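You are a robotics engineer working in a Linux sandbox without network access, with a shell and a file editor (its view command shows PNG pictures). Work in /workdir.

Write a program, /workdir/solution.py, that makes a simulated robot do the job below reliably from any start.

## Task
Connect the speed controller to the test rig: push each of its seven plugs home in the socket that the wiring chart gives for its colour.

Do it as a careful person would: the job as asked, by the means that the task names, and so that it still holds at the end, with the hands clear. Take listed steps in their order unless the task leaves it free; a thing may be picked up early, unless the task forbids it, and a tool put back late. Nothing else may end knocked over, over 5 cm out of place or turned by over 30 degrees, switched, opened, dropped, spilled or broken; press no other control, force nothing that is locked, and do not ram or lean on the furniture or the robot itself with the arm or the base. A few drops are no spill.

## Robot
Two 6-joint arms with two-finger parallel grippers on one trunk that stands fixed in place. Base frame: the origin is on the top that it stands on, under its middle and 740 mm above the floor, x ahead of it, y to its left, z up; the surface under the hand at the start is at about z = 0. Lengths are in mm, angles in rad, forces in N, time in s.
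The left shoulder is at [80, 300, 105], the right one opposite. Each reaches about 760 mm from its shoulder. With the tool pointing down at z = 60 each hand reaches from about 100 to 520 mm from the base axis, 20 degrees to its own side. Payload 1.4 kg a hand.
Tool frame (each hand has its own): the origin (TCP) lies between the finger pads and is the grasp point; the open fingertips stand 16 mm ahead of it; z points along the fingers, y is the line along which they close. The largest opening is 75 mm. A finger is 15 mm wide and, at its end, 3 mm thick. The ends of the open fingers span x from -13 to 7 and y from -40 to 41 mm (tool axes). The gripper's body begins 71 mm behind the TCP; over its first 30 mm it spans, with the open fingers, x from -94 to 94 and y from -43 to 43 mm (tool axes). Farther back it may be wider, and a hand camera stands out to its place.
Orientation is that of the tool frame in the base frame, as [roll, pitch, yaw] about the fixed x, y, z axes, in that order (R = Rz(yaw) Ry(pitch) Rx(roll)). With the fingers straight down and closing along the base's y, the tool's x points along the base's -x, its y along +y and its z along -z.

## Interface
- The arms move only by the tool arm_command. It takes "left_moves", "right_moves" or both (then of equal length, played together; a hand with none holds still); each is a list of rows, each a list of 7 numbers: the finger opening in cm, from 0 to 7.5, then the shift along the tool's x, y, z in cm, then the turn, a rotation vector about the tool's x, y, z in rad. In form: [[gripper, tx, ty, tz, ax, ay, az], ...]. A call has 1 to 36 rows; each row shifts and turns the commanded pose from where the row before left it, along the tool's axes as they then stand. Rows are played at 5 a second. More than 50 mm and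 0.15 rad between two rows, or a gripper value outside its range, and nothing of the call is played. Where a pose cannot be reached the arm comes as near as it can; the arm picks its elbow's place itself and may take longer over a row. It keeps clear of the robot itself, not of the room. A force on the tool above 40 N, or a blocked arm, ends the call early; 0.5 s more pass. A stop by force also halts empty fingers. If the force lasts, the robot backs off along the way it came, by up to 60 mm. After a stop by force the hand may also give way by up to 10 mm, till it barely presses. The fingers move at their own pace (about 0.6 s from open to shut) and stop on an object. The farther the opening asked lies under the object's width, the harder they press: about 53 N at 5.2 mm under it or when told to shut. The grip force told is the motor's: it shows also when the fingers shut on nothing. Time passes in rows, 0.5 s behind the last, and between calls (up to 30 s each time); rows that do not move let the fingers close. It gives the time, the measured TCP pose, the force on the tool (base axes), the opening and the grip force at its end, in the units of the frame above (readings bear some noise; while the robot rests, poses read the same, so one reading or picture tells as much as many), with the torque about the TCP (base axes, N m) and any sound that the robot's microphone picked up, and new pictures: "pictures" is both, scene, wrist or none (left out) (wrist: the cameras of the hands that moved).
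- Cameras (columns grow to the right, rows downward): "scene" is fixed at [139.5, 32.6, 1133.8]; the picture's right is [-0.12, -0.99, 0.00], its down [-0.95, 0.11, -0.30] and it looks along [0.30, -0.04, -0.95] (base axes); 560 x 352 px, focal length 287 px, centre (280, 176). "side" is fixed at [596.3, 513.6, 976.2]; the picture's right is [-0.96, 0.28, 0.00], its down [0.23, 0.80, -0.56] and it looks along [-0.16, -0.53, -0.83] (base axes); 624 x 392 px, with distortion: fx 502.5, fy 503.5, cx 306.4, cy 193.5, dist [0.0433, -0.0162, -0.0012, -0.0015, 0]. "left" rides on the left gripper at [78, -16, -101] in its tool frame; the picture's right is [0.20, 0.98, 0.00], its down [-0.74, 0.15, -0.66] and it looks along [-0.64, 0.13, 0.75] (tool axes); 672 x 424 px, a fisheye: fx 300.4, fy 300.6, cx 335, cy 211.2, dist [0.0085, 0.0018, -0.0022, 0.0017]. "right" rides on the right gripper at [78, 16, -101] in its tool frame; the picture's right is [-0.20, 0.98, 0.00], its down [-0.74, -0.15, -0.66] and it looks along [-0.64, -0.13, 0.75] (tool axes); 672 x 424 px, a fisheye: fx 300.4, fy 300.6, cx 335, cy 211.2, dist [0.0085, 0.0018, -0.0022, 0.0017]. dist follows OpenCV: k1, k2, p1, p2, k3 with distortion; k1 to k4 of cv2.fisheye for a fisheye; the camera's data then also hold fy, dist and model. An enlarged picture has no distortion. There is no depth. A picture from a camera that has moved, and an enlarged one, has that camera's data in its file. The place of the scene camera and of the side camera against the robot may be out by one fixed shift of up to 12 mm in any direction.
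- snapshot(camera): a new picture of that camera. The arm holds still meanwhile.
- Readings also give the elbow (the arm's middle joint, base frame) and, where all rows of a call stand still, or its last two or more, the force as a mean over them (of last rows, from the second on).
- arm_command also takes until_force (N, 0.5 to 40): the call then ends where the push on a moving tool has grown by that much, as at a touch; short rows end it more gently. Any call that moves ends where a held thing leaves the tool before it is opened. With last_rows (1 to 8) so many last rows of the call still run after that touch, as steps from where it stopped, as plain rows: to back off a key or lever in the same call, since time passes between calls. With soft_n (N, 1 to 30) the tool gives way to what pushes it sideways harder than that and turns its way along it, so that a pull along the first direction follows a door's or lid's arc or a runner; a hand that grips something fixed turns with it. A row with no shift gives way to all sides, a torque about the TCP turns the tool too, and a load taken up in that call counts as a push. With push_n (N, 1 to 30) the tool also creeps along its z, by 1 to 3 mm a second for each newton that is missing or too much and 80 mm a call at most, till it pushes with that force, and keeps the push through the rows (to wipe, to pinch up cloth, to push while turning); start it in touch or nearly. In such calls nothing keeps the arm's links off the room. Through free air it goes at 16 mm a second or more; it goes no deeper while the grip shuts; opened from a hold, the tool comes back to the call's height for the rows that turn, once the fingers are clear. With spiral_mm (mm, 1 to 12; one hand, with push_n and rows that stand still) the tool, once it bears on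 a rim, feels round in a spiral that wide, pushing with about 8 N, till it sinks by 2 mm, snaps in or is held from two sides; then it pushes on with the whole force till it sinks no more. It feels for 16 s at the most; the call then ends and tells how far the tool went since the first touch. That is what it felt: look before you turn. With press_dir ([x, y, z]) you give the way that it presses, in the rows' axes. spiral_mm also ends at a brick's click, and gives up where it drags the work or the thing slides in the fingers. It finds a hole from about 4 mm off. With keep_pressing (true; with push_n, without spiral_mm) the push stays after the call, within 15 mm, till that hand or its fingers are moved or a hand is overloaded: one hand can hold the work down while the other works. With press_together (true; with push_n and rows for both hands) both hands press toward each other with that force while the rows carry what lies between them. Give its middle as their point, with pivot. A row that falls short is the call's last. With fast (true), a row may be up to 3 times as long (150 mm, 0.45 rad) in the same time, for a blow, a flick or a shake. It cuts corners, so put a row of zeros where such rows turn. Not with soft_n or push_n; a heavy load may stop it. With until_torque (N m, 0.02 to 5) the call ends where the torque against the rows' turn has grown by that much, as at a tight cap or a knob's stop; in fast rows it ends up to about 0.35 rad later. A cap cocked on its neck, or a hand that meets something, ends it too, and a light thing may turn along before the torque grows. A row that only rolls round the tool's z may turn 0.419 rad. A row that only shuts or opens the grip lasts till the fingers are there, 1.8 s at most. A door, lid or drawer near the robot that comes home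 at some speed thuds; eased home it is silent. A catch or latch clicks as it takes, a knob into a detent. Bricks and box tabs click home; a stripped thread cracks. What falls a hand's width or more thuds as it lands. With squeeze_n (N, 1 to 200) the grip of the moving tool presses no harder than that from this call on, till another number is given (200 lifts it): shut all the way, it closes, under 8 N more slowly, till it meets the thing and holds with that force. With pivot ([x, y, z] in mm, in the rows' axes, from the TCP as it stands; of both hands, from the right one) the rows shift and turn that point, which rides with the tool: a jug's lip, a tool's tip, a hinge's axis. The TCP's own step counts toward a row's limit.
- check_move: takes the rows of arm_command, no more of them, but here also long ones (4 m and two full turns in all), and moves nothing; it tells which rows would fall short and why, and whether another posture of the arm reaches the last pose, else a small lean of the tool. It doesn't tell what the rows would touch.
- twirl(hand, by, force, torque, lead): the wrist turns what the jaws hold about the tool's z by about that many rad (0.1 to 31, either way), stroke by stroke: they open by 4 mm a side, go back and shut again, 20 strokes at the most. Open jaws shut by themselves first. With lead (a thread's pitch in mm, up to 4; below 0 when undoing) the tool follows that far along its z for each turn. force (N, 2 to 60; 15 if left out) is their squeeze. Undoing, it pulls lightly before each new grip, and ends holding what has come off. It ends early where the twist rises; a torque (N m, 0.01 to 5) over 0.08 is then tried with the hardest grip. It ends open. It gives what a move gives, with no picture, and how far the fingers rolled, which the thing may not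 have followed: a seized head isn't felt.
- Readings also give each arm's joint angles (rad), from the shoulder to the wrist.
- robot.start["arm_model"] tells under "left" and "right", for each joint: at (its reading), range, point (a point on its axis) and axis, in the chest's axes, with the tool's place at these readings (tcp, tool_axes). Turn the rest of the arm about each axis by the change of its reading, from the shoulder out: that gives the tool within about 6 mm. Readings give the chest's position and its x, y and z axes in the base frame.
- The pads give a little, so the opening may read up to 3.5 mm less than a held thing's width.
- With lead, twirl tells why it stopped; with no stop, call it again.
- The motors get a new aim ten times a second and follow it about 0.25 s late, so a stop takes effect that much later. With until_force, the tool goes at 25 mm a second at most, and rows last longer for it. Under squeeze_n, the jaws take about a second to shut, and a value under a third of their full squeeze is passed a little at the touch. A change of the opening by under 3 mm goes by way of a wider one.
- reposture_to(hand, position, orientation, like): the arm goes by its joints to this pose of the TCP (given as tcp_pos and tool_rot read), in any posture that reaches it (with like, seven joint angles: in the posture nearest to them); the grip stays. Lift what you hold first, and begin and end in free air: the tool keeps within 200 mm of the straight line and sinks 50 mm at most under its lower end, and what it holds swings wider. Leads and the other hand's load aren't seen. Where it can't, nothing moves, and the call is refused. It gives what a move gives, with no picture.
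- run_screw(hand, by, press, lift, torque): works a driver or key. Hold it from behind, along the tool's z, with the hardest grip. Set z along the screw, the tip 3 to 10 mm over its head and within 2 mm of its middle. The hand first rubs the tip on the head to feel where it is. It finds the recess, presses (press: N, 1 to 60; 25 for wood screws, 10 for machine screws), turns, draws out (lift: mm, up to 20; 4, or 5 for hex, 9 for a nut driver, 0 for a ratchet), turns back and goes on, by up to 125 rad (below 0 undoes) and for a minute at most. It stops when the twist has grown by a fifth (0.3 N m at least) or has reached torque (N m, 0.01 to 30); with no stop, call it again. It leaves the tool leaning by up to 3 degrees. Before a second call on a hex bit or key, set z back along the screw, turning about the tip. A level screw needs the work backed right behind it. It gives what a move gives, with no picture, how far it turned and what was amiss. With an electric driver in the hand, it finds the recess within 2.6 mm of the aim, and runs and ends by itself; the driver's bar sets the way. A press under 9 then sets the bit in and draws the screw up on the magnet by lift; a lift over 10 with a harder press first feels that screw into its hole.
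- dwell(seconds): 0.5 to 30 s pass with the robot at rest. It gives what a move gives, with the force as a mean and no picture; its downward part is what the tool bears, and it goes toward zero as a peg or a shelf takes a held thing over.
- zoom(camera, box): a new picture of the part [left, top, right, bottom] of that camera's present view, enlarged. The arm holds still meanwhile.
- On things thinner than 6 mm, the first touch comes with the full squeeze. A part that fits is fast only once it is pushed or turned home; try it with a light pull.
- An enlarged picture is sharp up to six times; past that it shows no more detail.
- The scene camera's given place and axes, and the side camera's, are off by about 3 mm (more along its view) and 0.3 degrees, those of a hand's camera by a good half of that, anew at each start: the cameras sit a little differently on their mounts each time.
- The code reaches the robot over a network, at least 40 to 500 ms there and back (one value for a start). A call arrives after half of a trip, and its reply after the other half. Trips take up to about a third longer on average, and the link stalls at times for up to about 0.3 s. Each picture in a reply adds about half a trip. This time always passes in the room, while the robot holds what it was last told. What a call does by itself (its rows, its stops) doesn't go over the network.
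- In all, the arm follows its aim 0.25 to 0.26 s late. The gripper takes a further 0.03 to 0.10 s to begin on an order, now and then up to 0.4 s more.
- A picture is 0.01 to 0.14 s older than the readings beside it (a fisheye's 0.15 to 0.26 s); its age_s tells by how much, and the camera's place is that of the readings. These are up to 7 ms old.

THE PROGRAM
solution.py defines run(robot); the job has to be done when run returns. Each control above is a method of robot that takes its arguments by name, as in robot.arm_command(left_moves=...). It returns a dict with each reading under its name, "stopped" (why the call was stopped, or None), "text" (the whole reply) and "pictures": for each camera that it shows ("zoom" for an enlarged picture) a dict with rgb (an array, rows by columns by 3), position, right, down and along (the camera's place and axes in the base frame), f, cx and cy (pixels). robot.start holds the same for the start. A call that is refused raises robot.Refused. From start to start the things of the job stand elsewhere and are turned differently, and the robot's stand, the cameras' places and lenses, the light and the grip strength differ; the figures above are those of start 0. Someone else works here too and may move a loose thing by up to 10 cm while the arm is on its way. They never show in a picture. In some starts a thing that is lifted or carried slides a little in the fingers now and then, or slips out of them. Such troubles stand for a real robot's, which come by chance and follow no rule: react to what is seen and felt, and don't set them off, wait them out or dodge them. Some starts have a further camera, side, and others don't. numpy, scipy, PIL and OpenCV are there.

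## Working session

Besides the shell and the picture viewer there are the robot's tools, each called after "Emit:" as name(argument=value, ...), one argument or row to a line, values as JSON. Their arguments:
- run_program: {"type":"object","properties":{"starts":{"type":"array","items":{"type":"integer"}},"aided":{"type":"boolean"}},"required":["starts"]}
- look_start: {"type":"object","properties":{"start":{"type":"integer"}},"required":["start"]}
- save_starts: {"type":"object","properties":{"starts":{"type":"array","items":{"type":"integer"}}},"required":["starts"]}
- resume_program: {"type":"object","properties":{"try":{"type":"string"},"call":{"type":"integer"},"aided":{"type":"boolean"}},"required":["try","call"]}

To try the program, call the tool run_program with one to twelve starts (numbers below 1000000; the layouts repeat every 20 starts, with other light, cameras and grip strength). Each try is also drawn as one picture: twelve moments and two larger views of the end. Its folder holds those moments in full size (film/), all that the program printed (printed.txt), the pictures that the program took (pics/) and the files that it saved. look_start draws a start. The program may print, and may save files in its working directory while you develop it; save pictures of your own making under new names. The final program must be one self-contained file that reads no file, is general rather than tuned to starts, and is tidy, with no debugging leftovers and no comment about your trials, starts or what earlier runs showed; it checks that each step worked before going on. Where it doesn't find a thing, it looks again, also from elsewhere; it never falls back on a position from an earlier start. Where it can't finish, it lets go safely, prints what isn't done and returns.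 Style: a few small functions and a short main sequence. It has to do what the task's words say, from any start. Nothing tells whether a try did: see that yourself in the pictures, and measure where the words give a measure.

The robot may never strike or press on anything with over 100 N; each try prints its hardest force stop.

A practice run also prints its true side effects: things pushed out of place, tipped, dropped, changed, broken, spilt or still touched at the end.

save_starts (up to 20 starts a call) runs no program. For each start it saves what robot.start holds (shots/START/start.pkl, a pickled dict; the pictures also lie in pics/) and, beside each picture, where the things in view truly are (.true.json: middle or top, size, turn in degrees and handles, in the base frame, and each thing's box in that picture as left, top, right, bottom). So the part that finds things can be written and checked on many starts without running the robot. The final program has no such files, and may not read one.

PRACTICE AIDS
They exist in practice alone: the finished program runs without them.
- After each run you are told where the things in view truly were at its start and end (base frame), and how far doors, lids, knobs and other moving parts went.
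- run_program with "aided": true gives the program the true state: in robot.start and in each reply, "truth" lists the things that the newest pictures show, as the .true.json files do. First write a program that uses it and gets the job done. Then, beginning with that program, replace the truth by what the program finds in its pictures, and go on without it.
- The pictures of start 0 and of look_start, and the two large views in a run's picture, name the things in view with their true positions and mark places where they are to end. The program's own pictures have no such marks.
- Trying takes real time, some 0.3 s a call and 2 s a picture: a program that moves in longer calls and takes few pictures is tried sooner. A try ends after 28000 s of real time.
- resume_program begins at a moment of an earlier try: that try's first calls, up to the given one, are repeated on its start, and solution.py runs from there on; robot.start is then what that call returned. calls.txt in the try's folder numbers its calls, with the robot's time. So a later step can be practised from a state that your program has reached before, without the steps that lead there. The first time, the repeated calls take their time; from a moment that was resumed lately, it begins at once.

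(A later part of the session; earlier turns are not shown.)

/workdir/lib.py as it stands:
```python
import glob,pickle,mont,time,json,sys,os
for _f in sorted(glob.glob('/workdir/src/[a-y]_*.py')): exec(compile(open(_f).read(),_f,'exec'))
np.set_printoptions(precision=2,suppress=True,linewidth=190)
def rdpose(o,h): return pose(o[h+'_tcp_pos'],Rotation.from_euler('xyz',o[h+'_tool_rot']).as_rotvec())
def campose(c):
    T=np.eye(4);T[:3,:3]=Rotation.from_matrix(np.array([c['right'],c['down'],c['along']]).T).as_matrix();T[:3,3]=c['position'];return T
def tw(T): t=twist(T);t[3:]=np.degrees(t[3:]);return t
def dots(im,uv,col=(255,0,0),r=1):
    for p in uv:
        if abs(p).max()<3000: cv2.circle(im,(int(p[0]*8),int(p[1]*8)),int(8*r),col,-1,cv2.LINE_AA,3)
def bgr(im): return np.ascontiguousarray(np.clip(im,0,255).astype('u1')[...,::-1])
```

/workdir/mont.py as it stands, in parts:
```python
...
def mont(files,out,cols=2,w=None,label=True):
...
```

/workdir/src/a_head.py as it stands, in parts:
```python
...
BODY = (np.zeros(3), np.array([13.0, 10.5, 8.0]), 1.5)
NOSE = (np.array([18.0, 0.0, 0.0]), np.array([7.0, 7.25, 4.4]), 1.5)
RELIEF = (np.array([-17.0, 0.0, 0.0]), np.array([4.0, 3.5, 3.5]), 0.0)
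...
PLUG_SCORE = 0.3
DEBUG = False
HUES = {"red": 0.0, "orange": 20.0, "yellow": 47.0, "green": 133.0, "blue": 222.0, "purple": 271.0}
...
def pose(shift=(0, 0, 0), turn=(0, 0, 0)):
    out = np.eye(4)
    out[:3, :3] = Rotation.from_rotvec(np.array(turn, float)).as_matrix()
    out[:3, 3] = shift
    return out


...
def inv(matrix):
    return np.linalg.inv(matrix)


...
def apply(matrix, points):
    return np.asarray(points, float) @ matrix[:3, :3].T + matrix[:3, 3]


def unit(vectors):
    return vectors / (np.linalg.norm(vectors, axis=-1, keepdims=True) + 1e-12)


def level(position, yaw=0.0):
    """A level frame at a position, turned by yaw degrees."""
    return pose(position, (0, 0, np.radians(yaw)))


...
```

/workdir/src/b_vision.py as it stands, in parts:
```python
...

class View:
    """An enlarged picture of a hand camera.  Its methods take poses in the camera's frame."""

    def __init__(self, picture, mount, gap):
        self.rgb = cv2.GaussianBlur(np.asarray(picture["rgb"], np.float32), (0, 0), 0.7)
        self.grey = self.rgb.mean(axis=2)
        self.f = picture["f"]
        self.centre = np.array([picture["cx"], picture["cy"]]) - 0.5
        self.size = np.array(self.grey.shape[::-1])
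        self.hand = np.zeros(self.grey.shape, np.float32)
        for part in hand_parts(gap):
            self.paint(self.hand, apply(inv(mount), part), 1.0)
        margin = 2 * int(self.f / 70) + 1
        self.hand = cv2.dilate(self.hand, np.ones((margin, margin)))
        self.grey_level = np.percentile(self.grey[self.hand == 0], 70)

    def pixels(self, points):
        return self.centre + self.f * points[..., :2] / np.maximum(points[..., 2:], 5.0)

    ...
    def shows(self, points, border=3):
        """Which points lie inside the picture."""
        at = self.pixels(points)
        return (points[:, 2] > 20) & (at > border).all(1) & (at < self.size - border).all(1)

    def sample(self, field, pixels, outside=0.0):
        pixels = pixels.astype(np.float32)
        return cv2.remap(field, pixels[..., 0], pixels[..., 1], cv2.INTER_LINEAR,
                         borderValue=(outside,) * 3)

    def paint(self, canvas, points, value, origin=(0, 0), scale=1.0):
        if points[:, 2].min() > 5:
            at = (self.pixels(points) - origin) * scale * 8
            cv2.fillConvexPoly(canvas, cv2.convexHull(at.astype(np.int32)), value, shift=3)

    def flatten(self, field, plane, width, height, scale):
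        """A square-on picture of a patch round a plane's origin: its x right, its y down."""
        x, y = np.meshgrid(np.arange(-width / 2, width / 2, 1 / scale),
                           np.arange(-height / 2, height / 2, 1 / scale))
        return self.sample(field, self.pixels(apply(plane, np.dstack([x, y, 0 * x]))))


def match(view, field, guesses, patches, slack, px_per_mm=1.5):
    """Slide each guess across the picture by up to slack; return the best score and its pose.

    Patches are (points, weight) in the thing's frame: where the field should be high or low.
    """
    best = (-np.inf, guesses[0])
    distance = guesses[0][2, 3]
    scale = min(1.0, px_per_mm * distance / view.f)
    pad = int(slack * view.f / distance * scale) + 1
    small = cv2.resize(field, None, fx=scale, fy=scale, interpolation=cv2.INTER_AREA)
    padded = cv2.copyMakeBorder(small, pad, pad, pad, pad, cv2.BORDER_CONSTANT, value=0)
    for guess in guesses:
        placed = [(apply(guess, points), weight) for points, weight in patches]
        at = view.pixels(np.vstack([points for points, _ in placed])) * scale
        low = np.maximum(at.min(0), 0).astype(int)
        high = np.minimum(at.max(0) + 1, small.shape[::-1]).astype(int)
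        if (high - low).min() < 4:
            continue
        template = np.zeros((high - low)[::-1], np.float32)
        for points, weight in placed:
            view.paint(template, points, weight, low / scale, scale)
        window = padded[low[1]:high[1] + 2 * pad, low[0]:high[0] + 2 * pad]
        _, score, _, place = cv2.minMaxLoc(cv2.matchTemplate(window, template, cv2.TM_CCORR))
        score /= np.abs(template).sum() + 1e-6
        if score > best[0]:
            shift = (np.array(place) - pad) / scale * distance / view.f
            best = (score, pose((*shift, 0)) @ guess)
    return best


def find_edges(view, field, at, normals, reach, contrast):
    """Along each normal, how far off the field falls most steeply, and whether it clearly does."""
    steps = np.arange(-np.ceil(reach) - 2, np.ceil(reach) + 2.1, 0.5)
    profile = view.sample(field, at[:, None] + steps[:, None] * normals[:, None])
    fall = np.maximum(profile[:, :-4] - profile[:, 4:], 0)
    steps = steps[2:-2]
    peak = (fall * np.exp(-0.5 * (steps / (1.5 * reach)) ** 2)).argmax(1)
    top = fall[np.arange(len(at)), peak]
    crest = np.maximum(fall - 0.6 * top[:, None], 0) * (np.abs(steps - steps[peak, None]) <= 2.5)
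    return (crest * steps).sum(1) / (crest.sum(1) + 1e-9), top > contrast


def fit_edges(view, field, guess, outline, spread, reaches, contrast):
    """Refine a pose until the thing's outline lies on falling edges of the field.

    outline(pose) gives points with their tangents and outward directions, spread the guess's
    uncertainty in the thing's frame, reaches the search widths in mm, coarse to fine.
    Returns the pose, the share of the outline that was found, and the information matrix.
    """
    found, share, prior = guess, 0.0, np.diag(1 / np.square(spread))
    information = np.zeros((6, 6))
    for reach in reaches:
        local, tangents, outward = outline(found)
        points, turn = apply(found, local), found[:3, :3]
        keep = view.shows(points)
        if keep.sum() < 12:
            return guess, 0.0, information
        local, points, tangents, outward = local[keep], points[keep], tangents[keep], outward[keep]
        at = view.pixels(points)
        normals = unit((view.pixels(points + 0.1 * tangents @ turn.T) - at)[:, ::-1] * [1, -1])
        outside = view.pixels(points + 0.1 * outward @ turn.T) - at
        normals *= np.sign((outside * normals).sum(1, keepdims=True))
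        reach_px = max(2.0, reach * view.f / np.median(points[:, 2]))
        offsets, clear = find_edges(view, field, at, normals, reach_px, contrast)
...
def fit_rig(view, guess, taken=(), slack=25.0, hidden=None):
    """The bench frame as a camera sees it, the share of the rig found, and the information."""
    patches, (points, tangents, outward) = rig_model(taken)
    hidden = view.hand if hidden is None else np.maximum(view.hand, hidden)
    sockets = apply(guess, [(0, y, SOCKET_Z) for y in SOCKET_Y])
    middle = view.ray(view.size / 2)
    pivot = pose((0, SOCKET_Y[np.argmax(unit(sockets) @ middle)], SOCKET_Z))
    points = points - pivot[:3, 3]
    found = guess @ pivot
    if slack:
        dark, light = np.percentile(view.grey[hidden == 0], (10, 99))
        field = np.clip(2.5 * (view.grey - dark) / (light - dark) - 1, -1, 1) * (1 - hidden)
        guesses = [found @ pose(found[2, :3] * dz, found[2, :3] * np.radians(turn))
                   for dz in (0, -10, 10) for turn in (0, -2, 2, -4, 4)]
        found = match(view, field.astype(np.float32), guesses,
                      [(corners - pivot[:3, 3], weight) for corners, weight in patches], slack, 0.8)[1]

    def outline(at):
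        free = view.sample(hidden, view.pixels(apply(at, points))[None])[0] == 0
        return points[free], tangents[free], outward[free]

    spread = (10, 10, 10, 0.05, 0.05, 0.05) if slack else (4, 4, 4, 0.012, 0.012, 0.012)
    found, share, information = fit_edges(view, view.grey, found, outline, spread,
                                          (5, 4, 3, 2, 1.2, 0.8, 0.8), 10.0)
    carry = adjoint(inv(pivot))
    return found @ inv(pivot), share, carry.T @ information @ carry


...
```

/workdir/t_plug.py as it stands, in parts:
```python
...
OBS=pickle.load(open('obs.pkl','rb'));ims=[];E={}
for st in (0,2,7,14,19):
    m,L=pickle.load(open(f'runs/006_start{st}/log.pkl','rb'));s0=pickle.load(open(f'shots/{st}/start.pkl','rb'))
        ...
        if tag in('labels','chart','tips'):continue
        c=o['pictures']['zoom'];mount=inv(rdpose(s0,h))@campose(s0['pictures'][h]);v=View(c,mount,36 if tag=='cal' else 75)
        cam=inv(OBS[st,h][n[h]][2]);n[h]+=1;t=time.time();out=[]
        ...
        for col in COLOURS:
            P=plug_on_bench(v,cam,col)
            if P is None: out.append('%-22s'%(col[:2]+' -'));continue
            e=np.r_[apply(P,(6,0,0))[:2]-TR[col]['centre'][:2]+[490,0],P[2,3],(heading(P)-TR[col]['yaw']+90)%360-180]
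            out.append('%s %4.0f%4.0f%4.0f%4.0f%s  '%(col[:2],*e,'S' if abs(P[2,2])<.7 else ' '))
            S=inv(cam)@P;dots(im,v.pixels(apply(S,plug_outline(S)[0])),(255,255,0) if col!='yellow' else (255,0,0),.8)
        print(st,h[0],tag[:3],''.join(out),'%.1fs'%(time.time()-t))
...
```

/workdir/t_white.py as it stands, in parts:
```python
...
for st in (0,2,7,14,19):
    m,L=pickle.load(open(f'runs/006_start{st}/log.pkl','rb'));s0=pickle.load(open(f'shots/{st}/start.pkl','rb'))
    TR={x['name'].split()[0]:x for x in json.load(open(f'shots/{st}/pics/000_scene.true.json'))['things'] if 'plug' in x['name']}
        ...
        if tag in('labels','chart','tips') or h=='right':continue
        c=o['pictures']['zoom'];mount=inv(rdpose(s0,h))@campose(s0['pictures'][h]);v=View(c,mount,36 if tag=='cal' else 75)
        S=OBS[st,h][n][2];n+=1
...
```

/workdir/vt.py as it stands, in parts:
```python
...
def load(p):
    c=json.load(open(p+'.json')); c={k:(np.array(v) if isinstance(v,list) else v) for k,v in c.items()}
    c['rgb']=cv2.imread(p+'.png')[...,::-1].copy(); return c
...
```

View /workdir/v/a.png

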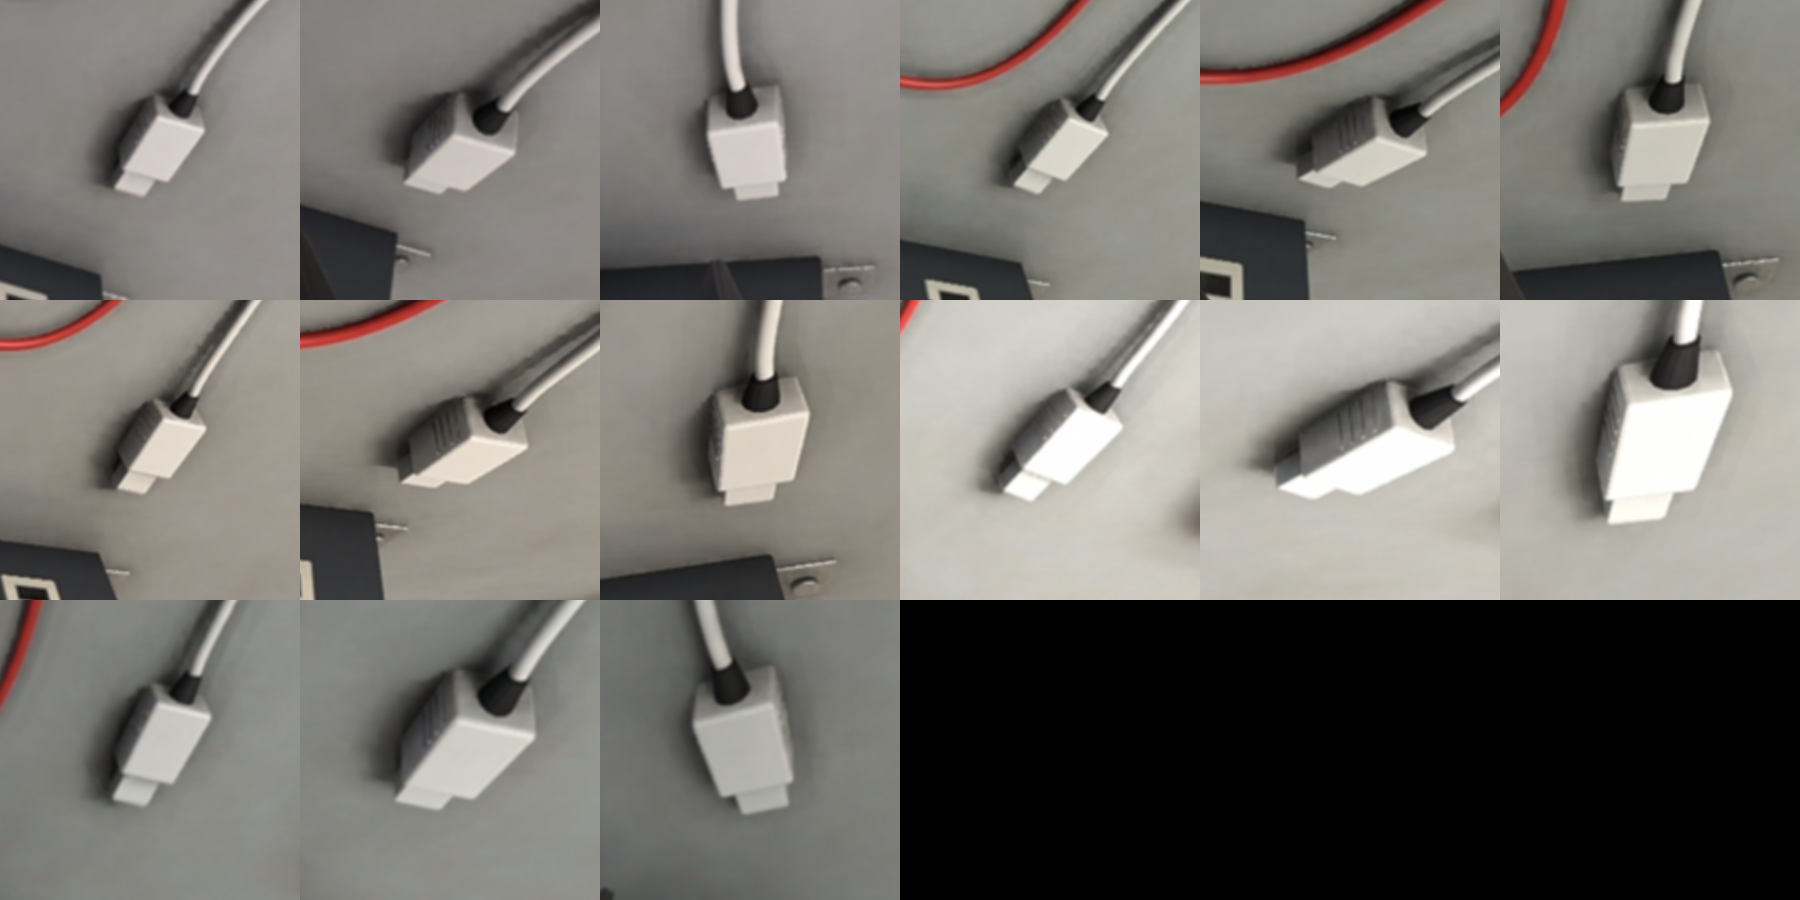

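```bash
cd /workdir && cat > src/c_plugs.py <<'EOF'


# ---------------------------------------------------------------- the plugs

def box_corners(middle, half):
    return np.array(middle, float) + np.array(list(itertools.product((-1, 1), repeat=3))) * half


def colour_fields(view, colour):
    """How much each pixel looks like a plug of this colour (0 to 1), and a field for its edges."""
    hue, saturation, value = cv2.split(cv2.cvtColor(view.rgb, cv2.COLOR_RGB2HSV))
    vivid = saturation * value / (value + 20)
    if colour == "white":
        light = view.grey / view.bench_grey()
        return np.clip((light - 0.9) / 0.45, 0, 1.3) * np.clip((0.35 - vivid) / 0.15, 0, 1), light
    away = {name: 180 - np.abs(180 - np.abs(hue - own)) for name, own in HUES.items()}
    other = np.minimum.reduce([np.full_like(hue, 40)] + [away[name] for name in HUES if name != colour])
    likeness = np.clip((vivid - 0.15) / 0.35, 0, 1) * np.clip((other - away[colour]) / 8 + 0.5, 0, 1)
    return likeness, saturation * value / 100 * np.minimum(3 * likeness, 1)


def plug_patches(colour, up):
    """Where a plug shows its colour and where not.  Only its top tells a white one from the bench."""
    patches = [(box_corners(middle, half + 3.5), -1.0) for middle, half, _ in (BODY, NOSE)]
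    patches += [(box_corners((-27, 0, 0), (4, 1.5, 1.5)), 1.0), (box_corners(*RELIEF[:2]), -1.0)]
    for middle, half, _ in (NOSE, BODY):
        patches += [(box_corners(middle, half - 0.5), float(colour != "white")),
                    (box_corners(middle + up * (half - 0.5), (half - 0.5) * (1 - up)), 1.0)]
    return patches


def plug_outline(seen, colour, up):
    """Points, tangents and outward directions round a plug, or round the top of a white one."""
    eye, rows = inv(seen)[:3, 3], []
    for (middle, half, radius), axis in itertools.product((BODY, NOSE), range(3)):
        along, reach = np.eye(3)[axis], half[axis] - radius - 0.5
        for first, second in itertools.product((-1, 1), repeat=2):
            side = first * np.roll(along, 1) + second * np.roll(along, 2)
            edge = middle + side * (half - radius)
            faces_seen, on_top = ((eye - edge) * side > 0).sum(), side @ up > 0
            if faces_seen == 1 and (colour != "white" or on_top or side[0] < 0):
                bulge = unit(np.cross(along, eye - edge))
                outward = bulge = bulge * np.sign(bulge @ side)
            elif faces_seen == 2 and colour == "white" and on_top:
                bulge, outward = unit(side - 0.5 * up), unit(side - 2 * up)
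            else:
                continue
            rows += [(edge + radius * bulge + t * along, along, outward, bulge)
                     for t in np.linspace(-reach, reach, int(1.5 * reach) + 1)]
    points, tangents, outward, bulge = np.array(rows).transpose(1, 0, 2)
    sight, clear = points + 0.9 * bulge - eye, np.ones(len(points), bool)
    for middle, half, _ in (BODY, NOSE, RELIEF):
        near, far = np.sort([(middle - half - eye) / sight, (middle + half - eye) / sight], axis=0)
        clear &= (near.max(1) > far.min(1)) | (near.max(1) > 1) & (colour == "white")
    return points[clear], tangents[clear], outward[clear]


def fit_plug(view, colour, fields, guesses, constrain, spread, hidden):
    """Fit a plug near the best of the guesses, all with the same side up: its pose and a score.

    Poses are in the camera's frame; constrain(pose) puts a rough match where the plug can be.
    """
    up = np.eye(3)[np.argmax(np.abs((view.camera @ guesses[0])[2, :3]))]
    patches, likeness = plug_patches(colour, up), fields[0] * (1 - hidden)
    guess = constrain(match(view, likeness, guesses, patches, 12)[1])
    found, share, _ = fit_edges(view, fields[1], guess, lambda at: plug_outline(at, colour, up),
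                                hidden, spread, (3, 2.5, 2, 1.5, 1, 0.7, 0.7), 0.06)
    return found, share * match(view, likeness, [found], patches, 0)[0]


def plug_on_bench(view, colour):
    """Where a picture shows this plug lying, in the bench frame, or None."""
    fields, seen = colour_fields(view, colour), inv(view.camera)
    above = view.flatten(fields[0] * (1 - view.hand), seen @ pose((-200, 0, 12)), 400, 1120, 0.5)
    blobs = cv2.blur(above, (9, 9)) - cv2.blur(cv2.morphologyEx(above, cv2.MORPH_OPEN, np.ones((25, 25))), (9, 9))
    best = (PLUG_SCORE, None)
    for _ in range(4):
        _, strength, _, peak = cv2.minMaxLoc(blobs)
        cv2.circle(blobs, peak, 12, 0, -1)
        for roll, height in ((0, BODY[1][2]), (np.pi / 2, BODY[1][1])):
            if strength < 0.25 or best[0] > 0.7:
                break
            spot = (2 * peak[0] - 400, 2 * peak[1] - 560, height)
            guesses = [seen @ level(spot, yaw) @ pose(turn=(roll, 0, 0)) for yaw in range(0, 360, 12)]

            def on_bench(at):
                sight = at[:3, 3] * (height - view.camera[2, 3]) / (view.camera[2, :3] @ at[:3, 3])
                return pose(sight - at[:3, 3]) @ at

            upright = np.abs((view.camera @ guesses[0])[2, :3])
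            found, score = fit_plug(view, colour, fields, guesses, on_bench,
                                    np.r_[4 - 3 * upright, 0.02 + 0.15 * upright], view.hand)
            if DEBUG: print('   ', colour, round(strength,2), (view.camera@found)[:3,3], round(roll), round(score,2))
            if score > best[0] and view.shows(apply(found, box_corners((6, 0, 0), (19, 10, 8)))).all():
                best = (score, view.camera @ found)
    view.score = best[0]
    return best[1]
EOF
python - <<'EOF'
s=open('/workdir/src/b_vision.py').read()
s=s.replace('''    def __init__(self, picture, mount, gap):
''','''    def __init__(self, picture, camera, mount, gap):
        self.camera = camera
''')
s=s.replace('''        self.grey_level = np.percentile(self.grey[self.hand == 0], 70)
''','')
s=s.replace('''        return self.sample(field, self.pixels(apply(plane, np.dstack([x, y, 0 * x]))))
''','''        return self.sample(field, self.pixels(apply(plane, np.dstack([x, y, 0 * x]))))

    def bench_grey(self):
        """How light the bench in front of the rig is."""
        bench = self.flatten(self.grey * (1 - self.hand), inv(self.camera) @ pose((-110, 0, 0)), 190, 800, 0.2)
        return np.percentile(bench[bench > 0] if bench.any() else self.grey, 60)
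''')
old=s[s.index('def match('):s.index('def find_edges(')]
new='''def match(view, field, guesses, patches, slack, px_per_mm=1.5):
    """Slide each guess across the picture by up to slack; return the best contrast and its pose.

    Patches are (points, weight) in the thing's frame: where the field should be high or low.
    """
    best = (-np.inf, guesses[0])
    distance = guesses[0][2, 3]
    scale = min(1.0, px_per_mm * distance / view.f)
    pad = int(slack * view.f / distance * scale) + 1
    small = cv2.resize(field, None, fx=scale, fy=scale, interpolation=cv2.INTER_AREA)
    padded = cv2.copyMakeBorder(small, pad, pad, pad, pad, cv2.BORDER_REPLICATE)
    points = np.array([corners for corners, _ in patches])
    for guess in guesses:
        placed = apply(guess, points)
        at = (view.pixels(placed) + 0.5) * scale - 0.5
        low = np.maximum(at.min((0, 1)), 0).astype(int)
        high = np.minimum(at.max((0, 1)) + 1, small.shape[::-1]).astype(int)
        template = np.zeros(np.maximum(high - low, 1)[::-1], np.float32)
        for corners, depths, (_, weight) in zip(at - low, placed[..., 2], patches):
            if depths.min() > 5:
                paint(template, corners, weight)
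        lit, unlit = np.maximum(template, 0), np.maximum(-template, 0)
        if (high - low).min() < 4 or not lit.any() or not unlit.any():
            continue
        window = padded[low[1]:high[1] + 2 * pad, low[0]:high[0] + 2 * pad]
        scores = cv2.matchTemplate(window, lit / lit.sum() - unlit / unlit.sum(), cv2.TM_CCORR)
        _, score, _, place = cv2.minMaxLoc(scores)
        if score > best[0]:
            shift = (np.array(place) - pad) / scale * distance / view.f
            best = (score, pose((*shift, 0)) @ guess)
    return best


'''
s=s.replace(old,new)
old=s[s.index('    def paint('):s.index('    def flatten(')]
s=s.replace(old,'')
s=s.replace('''class View:''','''def paint(canvas, pixels, value):
    """Fill the convex hull of some points of a picture."""
    cv2.fillConvexPoly(canvas, cv2.convexHull((8 * pixels).astype(np.int32)), value, shift=3)


class View:''')
s=s.replace("self.paint(self.hand, apply(inv(mount), part), 1.0)","paint(self.hand, self.pixels(apply(inv(mount), part)), 1.0)")
s=s.replace("def fit_edges(view, field, guess, outline, spread,","def fit_edges(view, field, guess, outline, hidden, spread,")
s=s.replace("        keep = view.shows(points)\n","        keep = view.shows(points) & (view.sample(hidden, view.pixels(points)[None])[0] == 0)\n")
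old=s[s.index('    def outline(at):'):s.index('    spread = (10, 10')]
s=s.replace(old,'')
s=s.replace('''fit_edges(view, view.grey, found, outline, spread,
                                          (5, 4''','''fit_edges(view, view.grey, found, lambda _: (points, tangents, outward),
                                          hidden, spread, (5, 4''')
open('/workdir/src/b_vision.py','w').write(s)
s=open('/workdir/t_plug.py').read()
s=s.replace("v=View(c,mount,","v=View(c,inv(OBS[st,h][n[h]][2]),mount,").replace("plug_on_bench(v,cam,col)","plug_on_bench(v,col)").replace("plug_outline(S)","plug_outline(S,col,np.eye(3)[2])")
s=s.replace("'%s %4.0f%4.0f%4.0f%4.0f%s  '%(col[:2],*e,'S' if abs(P[2,2])<.7 else ' ')","'%s %3.0f%3.0f%3.0f%4.0f%s%.2f '%(col[:2],*e,'S' if abs(P[2,2])<.7 else ' ',v.score)").replace("+[490,0]","+[490,{0:20,2:70,7:70,14:20,19:-30}[st]]")
s=s.replace("for st in (0,2,7,14,19):","for st in (2,14,19):")
open('/workdir/t_plug.py','w').write(s)
EOF
grep -n "cv2.setNumThreads" lib.py || echo "cv2.setNumThreads(1)" >> lib.py; OMP_NUM_THREADS=1 python t_plug.py 14
```

```text
2 l sur re   1 -0  8  -0 0.79 or -                  ye  -0  0  8   0 0.84 gr   0 -0  8   0 0.82 bl   1 -0  8   0 0.90 pu   1 -1  8   2 0.74 wh   0  1  8   0 0.72  1.8s
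2 l ove re   1  0  8   1 0.90 or -                  ye -                  gr   0 -1  8   0 0.86 bl   1 -0  8   1 0.84 pu -                  wh   0  1  8  -0 0.90  1.3s
2 l cal re   1 -0  8   0 0.95 or  -1  0  8  -3 0.52 ye  -0 -0  8   2 0.79 gr   0 -1  8   1 0.84 bl   1 -1  7   1 0.85 pu -                  wh -                   3.5s
2 l cal re   1 -0  8   0 0.93 or -                  ye -                  gr -                  bl   1 -1  7   1 0.88 pu -                  wh   1  2  8  -0 0.82  0.9s
2 l cal re   1  1  8  -0 0.90 or -                  ye -                  gr   1  0  7   0 0.76 bl   1  1  7   0 0.91 pu   1 -1  7   1 0.81 wh -                   2.0s
2 l cal re -                  or -                  ye -                  gr   1 -1  8   1 0.80 bl   1 -1  8   1 0.84 pu   1 -2  8   2 0.68 wh   1  1  8   0 0.91  2.8s
2 r sur re -                  or   0 -0  8  -0 0.85 ye   0  0  8   0 0.82 gr   0 -0  8  -1 0.57 bl -                  pu   1 -0  8  -1 0.77 wh -                   3.6s
2 r ove re -                  or  -0 -0  8  -1 0.86 ye  -0  0  8  -0 0.82 gr -                  bl -                  pu   0  0  8  -1 0.61 wh -                   2.5s
2 r cal re   1  3  8  -3 0.73 or -                  ye   0  1  8   1 0.73 gr -                  bl   1 11  8 174 0.55 pu   1  1  8  -2 0.38 wh -                   4.2s
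2 r cal re -                  or   0  0  8   0 0.83 ye   0  1  8   0 0.64 gr -                  bl -                  pu   1  0  8  -1 0.51 wh -                   3.8s
2 r cal re -                  or  -0 -1  8   0 0.85 ye  -0  0  8   0 0.83 gr   1  0  7  -0 0.65 bl -                  pu   1 -1  8   1 0.70 wh -                   2.7s
2 r cal re -                  or   0  1  8   0 0.79 ye -                  gr -                  bl -                  pu   1  1  8  -3 0.44 wh -                   3.9s
14 l sur re   0  0  8   0 0.85 or -                  ye -                  gr   0 -0  8   0 0.83 bl   1 -0  8  -1 0.87 pu   1 -0  8   2 0.83 wh -                   2.9s
14 l ove re  -0  0  8   1 0.91 or -                  ye -                  gr   0 -1  8   0 0.88 bl   1 -0  8   0 0.89 pu -                  wh  -0  1  8  -1 0.78  1.1s
14 l cal re   0 -0  8   1 0.91 or   0 -2  8  -4 0.82 ye  -0 -2  8   0 0.86 gr   0 -1  8   1 0.79 bl   1 -1  8   1 0.82 pu  -0-12  8-160 0.30 wh -                   3.0s
14 l cal re   1 -0  8   1 0.94 or -                  ye -                  gr -                  bl -                  pu -                  wh   1  1  8  -0 0.64  2.7s
14 l cal re   0  1  8   0 0.90 or -                  ye -                  gr   1 -0  7  -0 0.83 bl   1  0  7  -0 0.87 pu   2 -1  7   1 0.86 wh -                   2.0s
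14 l cal re   1 -1  8   1 0.87 or -                  ye -                  gr  -2 11 10   1S0.32 bl   1 -2  8   1 0.84 pu   1 -3  8   2 0.74 wh   0  0  8  -0 0.74  1.9s
14 r sur re -                  or   0-75  8   0 0.85 ye   0-75  8  -1 0.84 gr   0-75  8  -0 0.67 bl   1-75  8  -1 0.78 pu   1-75  8   1 0.85 wh -                   3.7s
14 r ove re -                  or  -0-75  8   0 0.88 ye  -0-75  8  -1 0.87 gr   0-74  8  -1 0.53 bl -                  pu   1-74  8   0 0.73 wh -                   2.6s
14 r cal re  -0-60  8 171 0.58 or -                  ye -                  gr   1-73  8  -2 0.39 bl   1-74  8  -2 0.73 pu   1-74  7  -1 0.71 wh  -6-77  8 -77 0.38  4.0s
14 r cal re -                  or   1-75  8   0 0.84 ye   1-74  8  -1 0.82 gr -                  bl -                  pu   2-74  7  -0 0.72 wh -                   2.3s
14 r cal re -                  or -                  ye -                  gr   0-75  7  -0 0.90 bl -                  pu   2-75  7   1 0.88 wh -                   3.6s
14 r cal re -                  or  -1-76  8   1 0.77 ye  -1-75  8   0 0.79 gr  -1-77  8  -4 0.37 bl -                  pu   1-75  8  -2 0.66 wh -                   3.3s
19 l sur re   1 -0  8  -0 0.92 or -                  ye -                  gr   2 -1  8   1 0.88 bl   1 -0  8   0 0.92 pu   1 -1  8   1 0.79 wh   1  1  8  -0 0.78  1.0s
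19 l ove re   1 -1  8   0 0.92 or -                  ye -                  gr -                  bl   0 -1  8   1 0.90 pu -                  wh   0  1  8  -1 0.91  1.2s
19 l cal re   1 -1  8   0 0.87 or   0 -2  8  -2 0.82 ye  -5  0  8  88 0.54 gr   1 -2  8   2 0.78 bl   1 -1  8   1 0.81 pu -                  wh -                   2.6s
19 l cal re   2 -1  8   0 0.90 or -                  ye -                  gr -                  bl -                  pu -                  wh   1  1  8  -0 0.85  2.2s
19 l cal re   1  0  8  -1 0.85 or -                  ye -                  gr   1 -0  7   0 0.89 bl   1  0  8   0 0.81 pu   1 -1  8   1 0.80 wh -                   1.9s
19 l cal re   2 -2  8   1 0.86 or -                  ye -                  gr -                  bl   1 -2  8   1 0.82 pu   1 -3  8   2 0.72 wh   0 -0  8  -0 1.00  1.1s
19 r sur re   1  0  8  -0 0.89 or -                  ye   0 -0  8  -0 0.85 gr  -2  0 11   1S0.55 bl   1  0  8  -0 0.70 pu   1  0  8   2 0.74 wh -                   3.8s
19 r ove re -                  or   0 -1  8   0 0.90 ye  -0 -0  8   0 0.85 gr   1  1  8  -0 0.49 bl -                  pu   1  0  8   0 0.62 wh -                   2.8s
19 r cal re   1  1  8  -2 0.58 or -                  ye -                  gr -                  bl   1  2  8  -3 0.54 pu   1  1  8  -2 0.53 wh  -8 13  8  86 0.52  4.1s
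19 r cal re -                  or   0 -0  8   0 0.86 ye  -0  0  8   0 0.80 gr -                  bl -                  pu   1  0  8   1 0.56 wh -                   2.8s
19 r cal re -                  or -                  ye -                  gr   1 -0  7   0 0.82 bl   1  1  7   0 0.89 pu   2 -0  8   1 0.67 wh -                   4.0s
19 r cal re -                  or   1  0  8  -0 0.84 ye   0  1  8   1 0.80 gr   1  1  8  -2 0.31 bl -                  pu   2  0  8   0 0.50 wh -                   3.1s
```

```bash
cd /workdir && cat > t_plug2.py <<'EOF'
from lib import *
OBS=pickle.load(open('obs.pkl','rb'));ims=[]
for st,h,k,col in ((19,'right',1,'green'),(19,'right',1,'purple'),(2,'right',3,'purple'),(19,'right',0,'green'),(14,'left',5,'white'),(2,'left',1,'white'),(19,'left',5,'white'),(19,'right',2,'white')):
    m,L=pickle.load(open(f'runs/006_start{st}/log.pkl','rb'));s0=pickle.load(open(f'shots/{st}/start.pkl','rb'))
    tag,h,o,q=[l for l in L if l[1]==h and l[0] not in('labels','chart','tips')][k]
    c=o['pictures']['zoom'];mount=inv(rdpose(s0,h))@campose(s0['pictures'][h]);v=View(c,inv(OBS[st,h][k][2]),mount,36 if tag=='cal' else 75)
    P=plug_on_bench(v,col);S=inv(v.camera)@P;u=v.pixels(S[:3,3]);sc=6*S[2,3]/v.f
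    cr=lambda im:cv2.warpAffine(im,np.array([[sc,0,180-sc*u[0]],[0,sc,180-sc*u[1]]]),(360,360),flags=cv2.INTER_CUBIC)
    im=cr(v.rgb).clip(0,255).astype('u1');dots(im,(v.pixels(apply(S,plug_outline(S,col,np.eye(3)[2])[0]))-u)*sc+180,(255,0,0),1)
    ims+=[bgr(im),bgr(cr(colour_fields(v,col)[0])[...,None].repeat(3,2)*200)]
mont.mont(ims,'v/a.png',4)
EOF
python t_plug2.py
```

```text
(no output)
```

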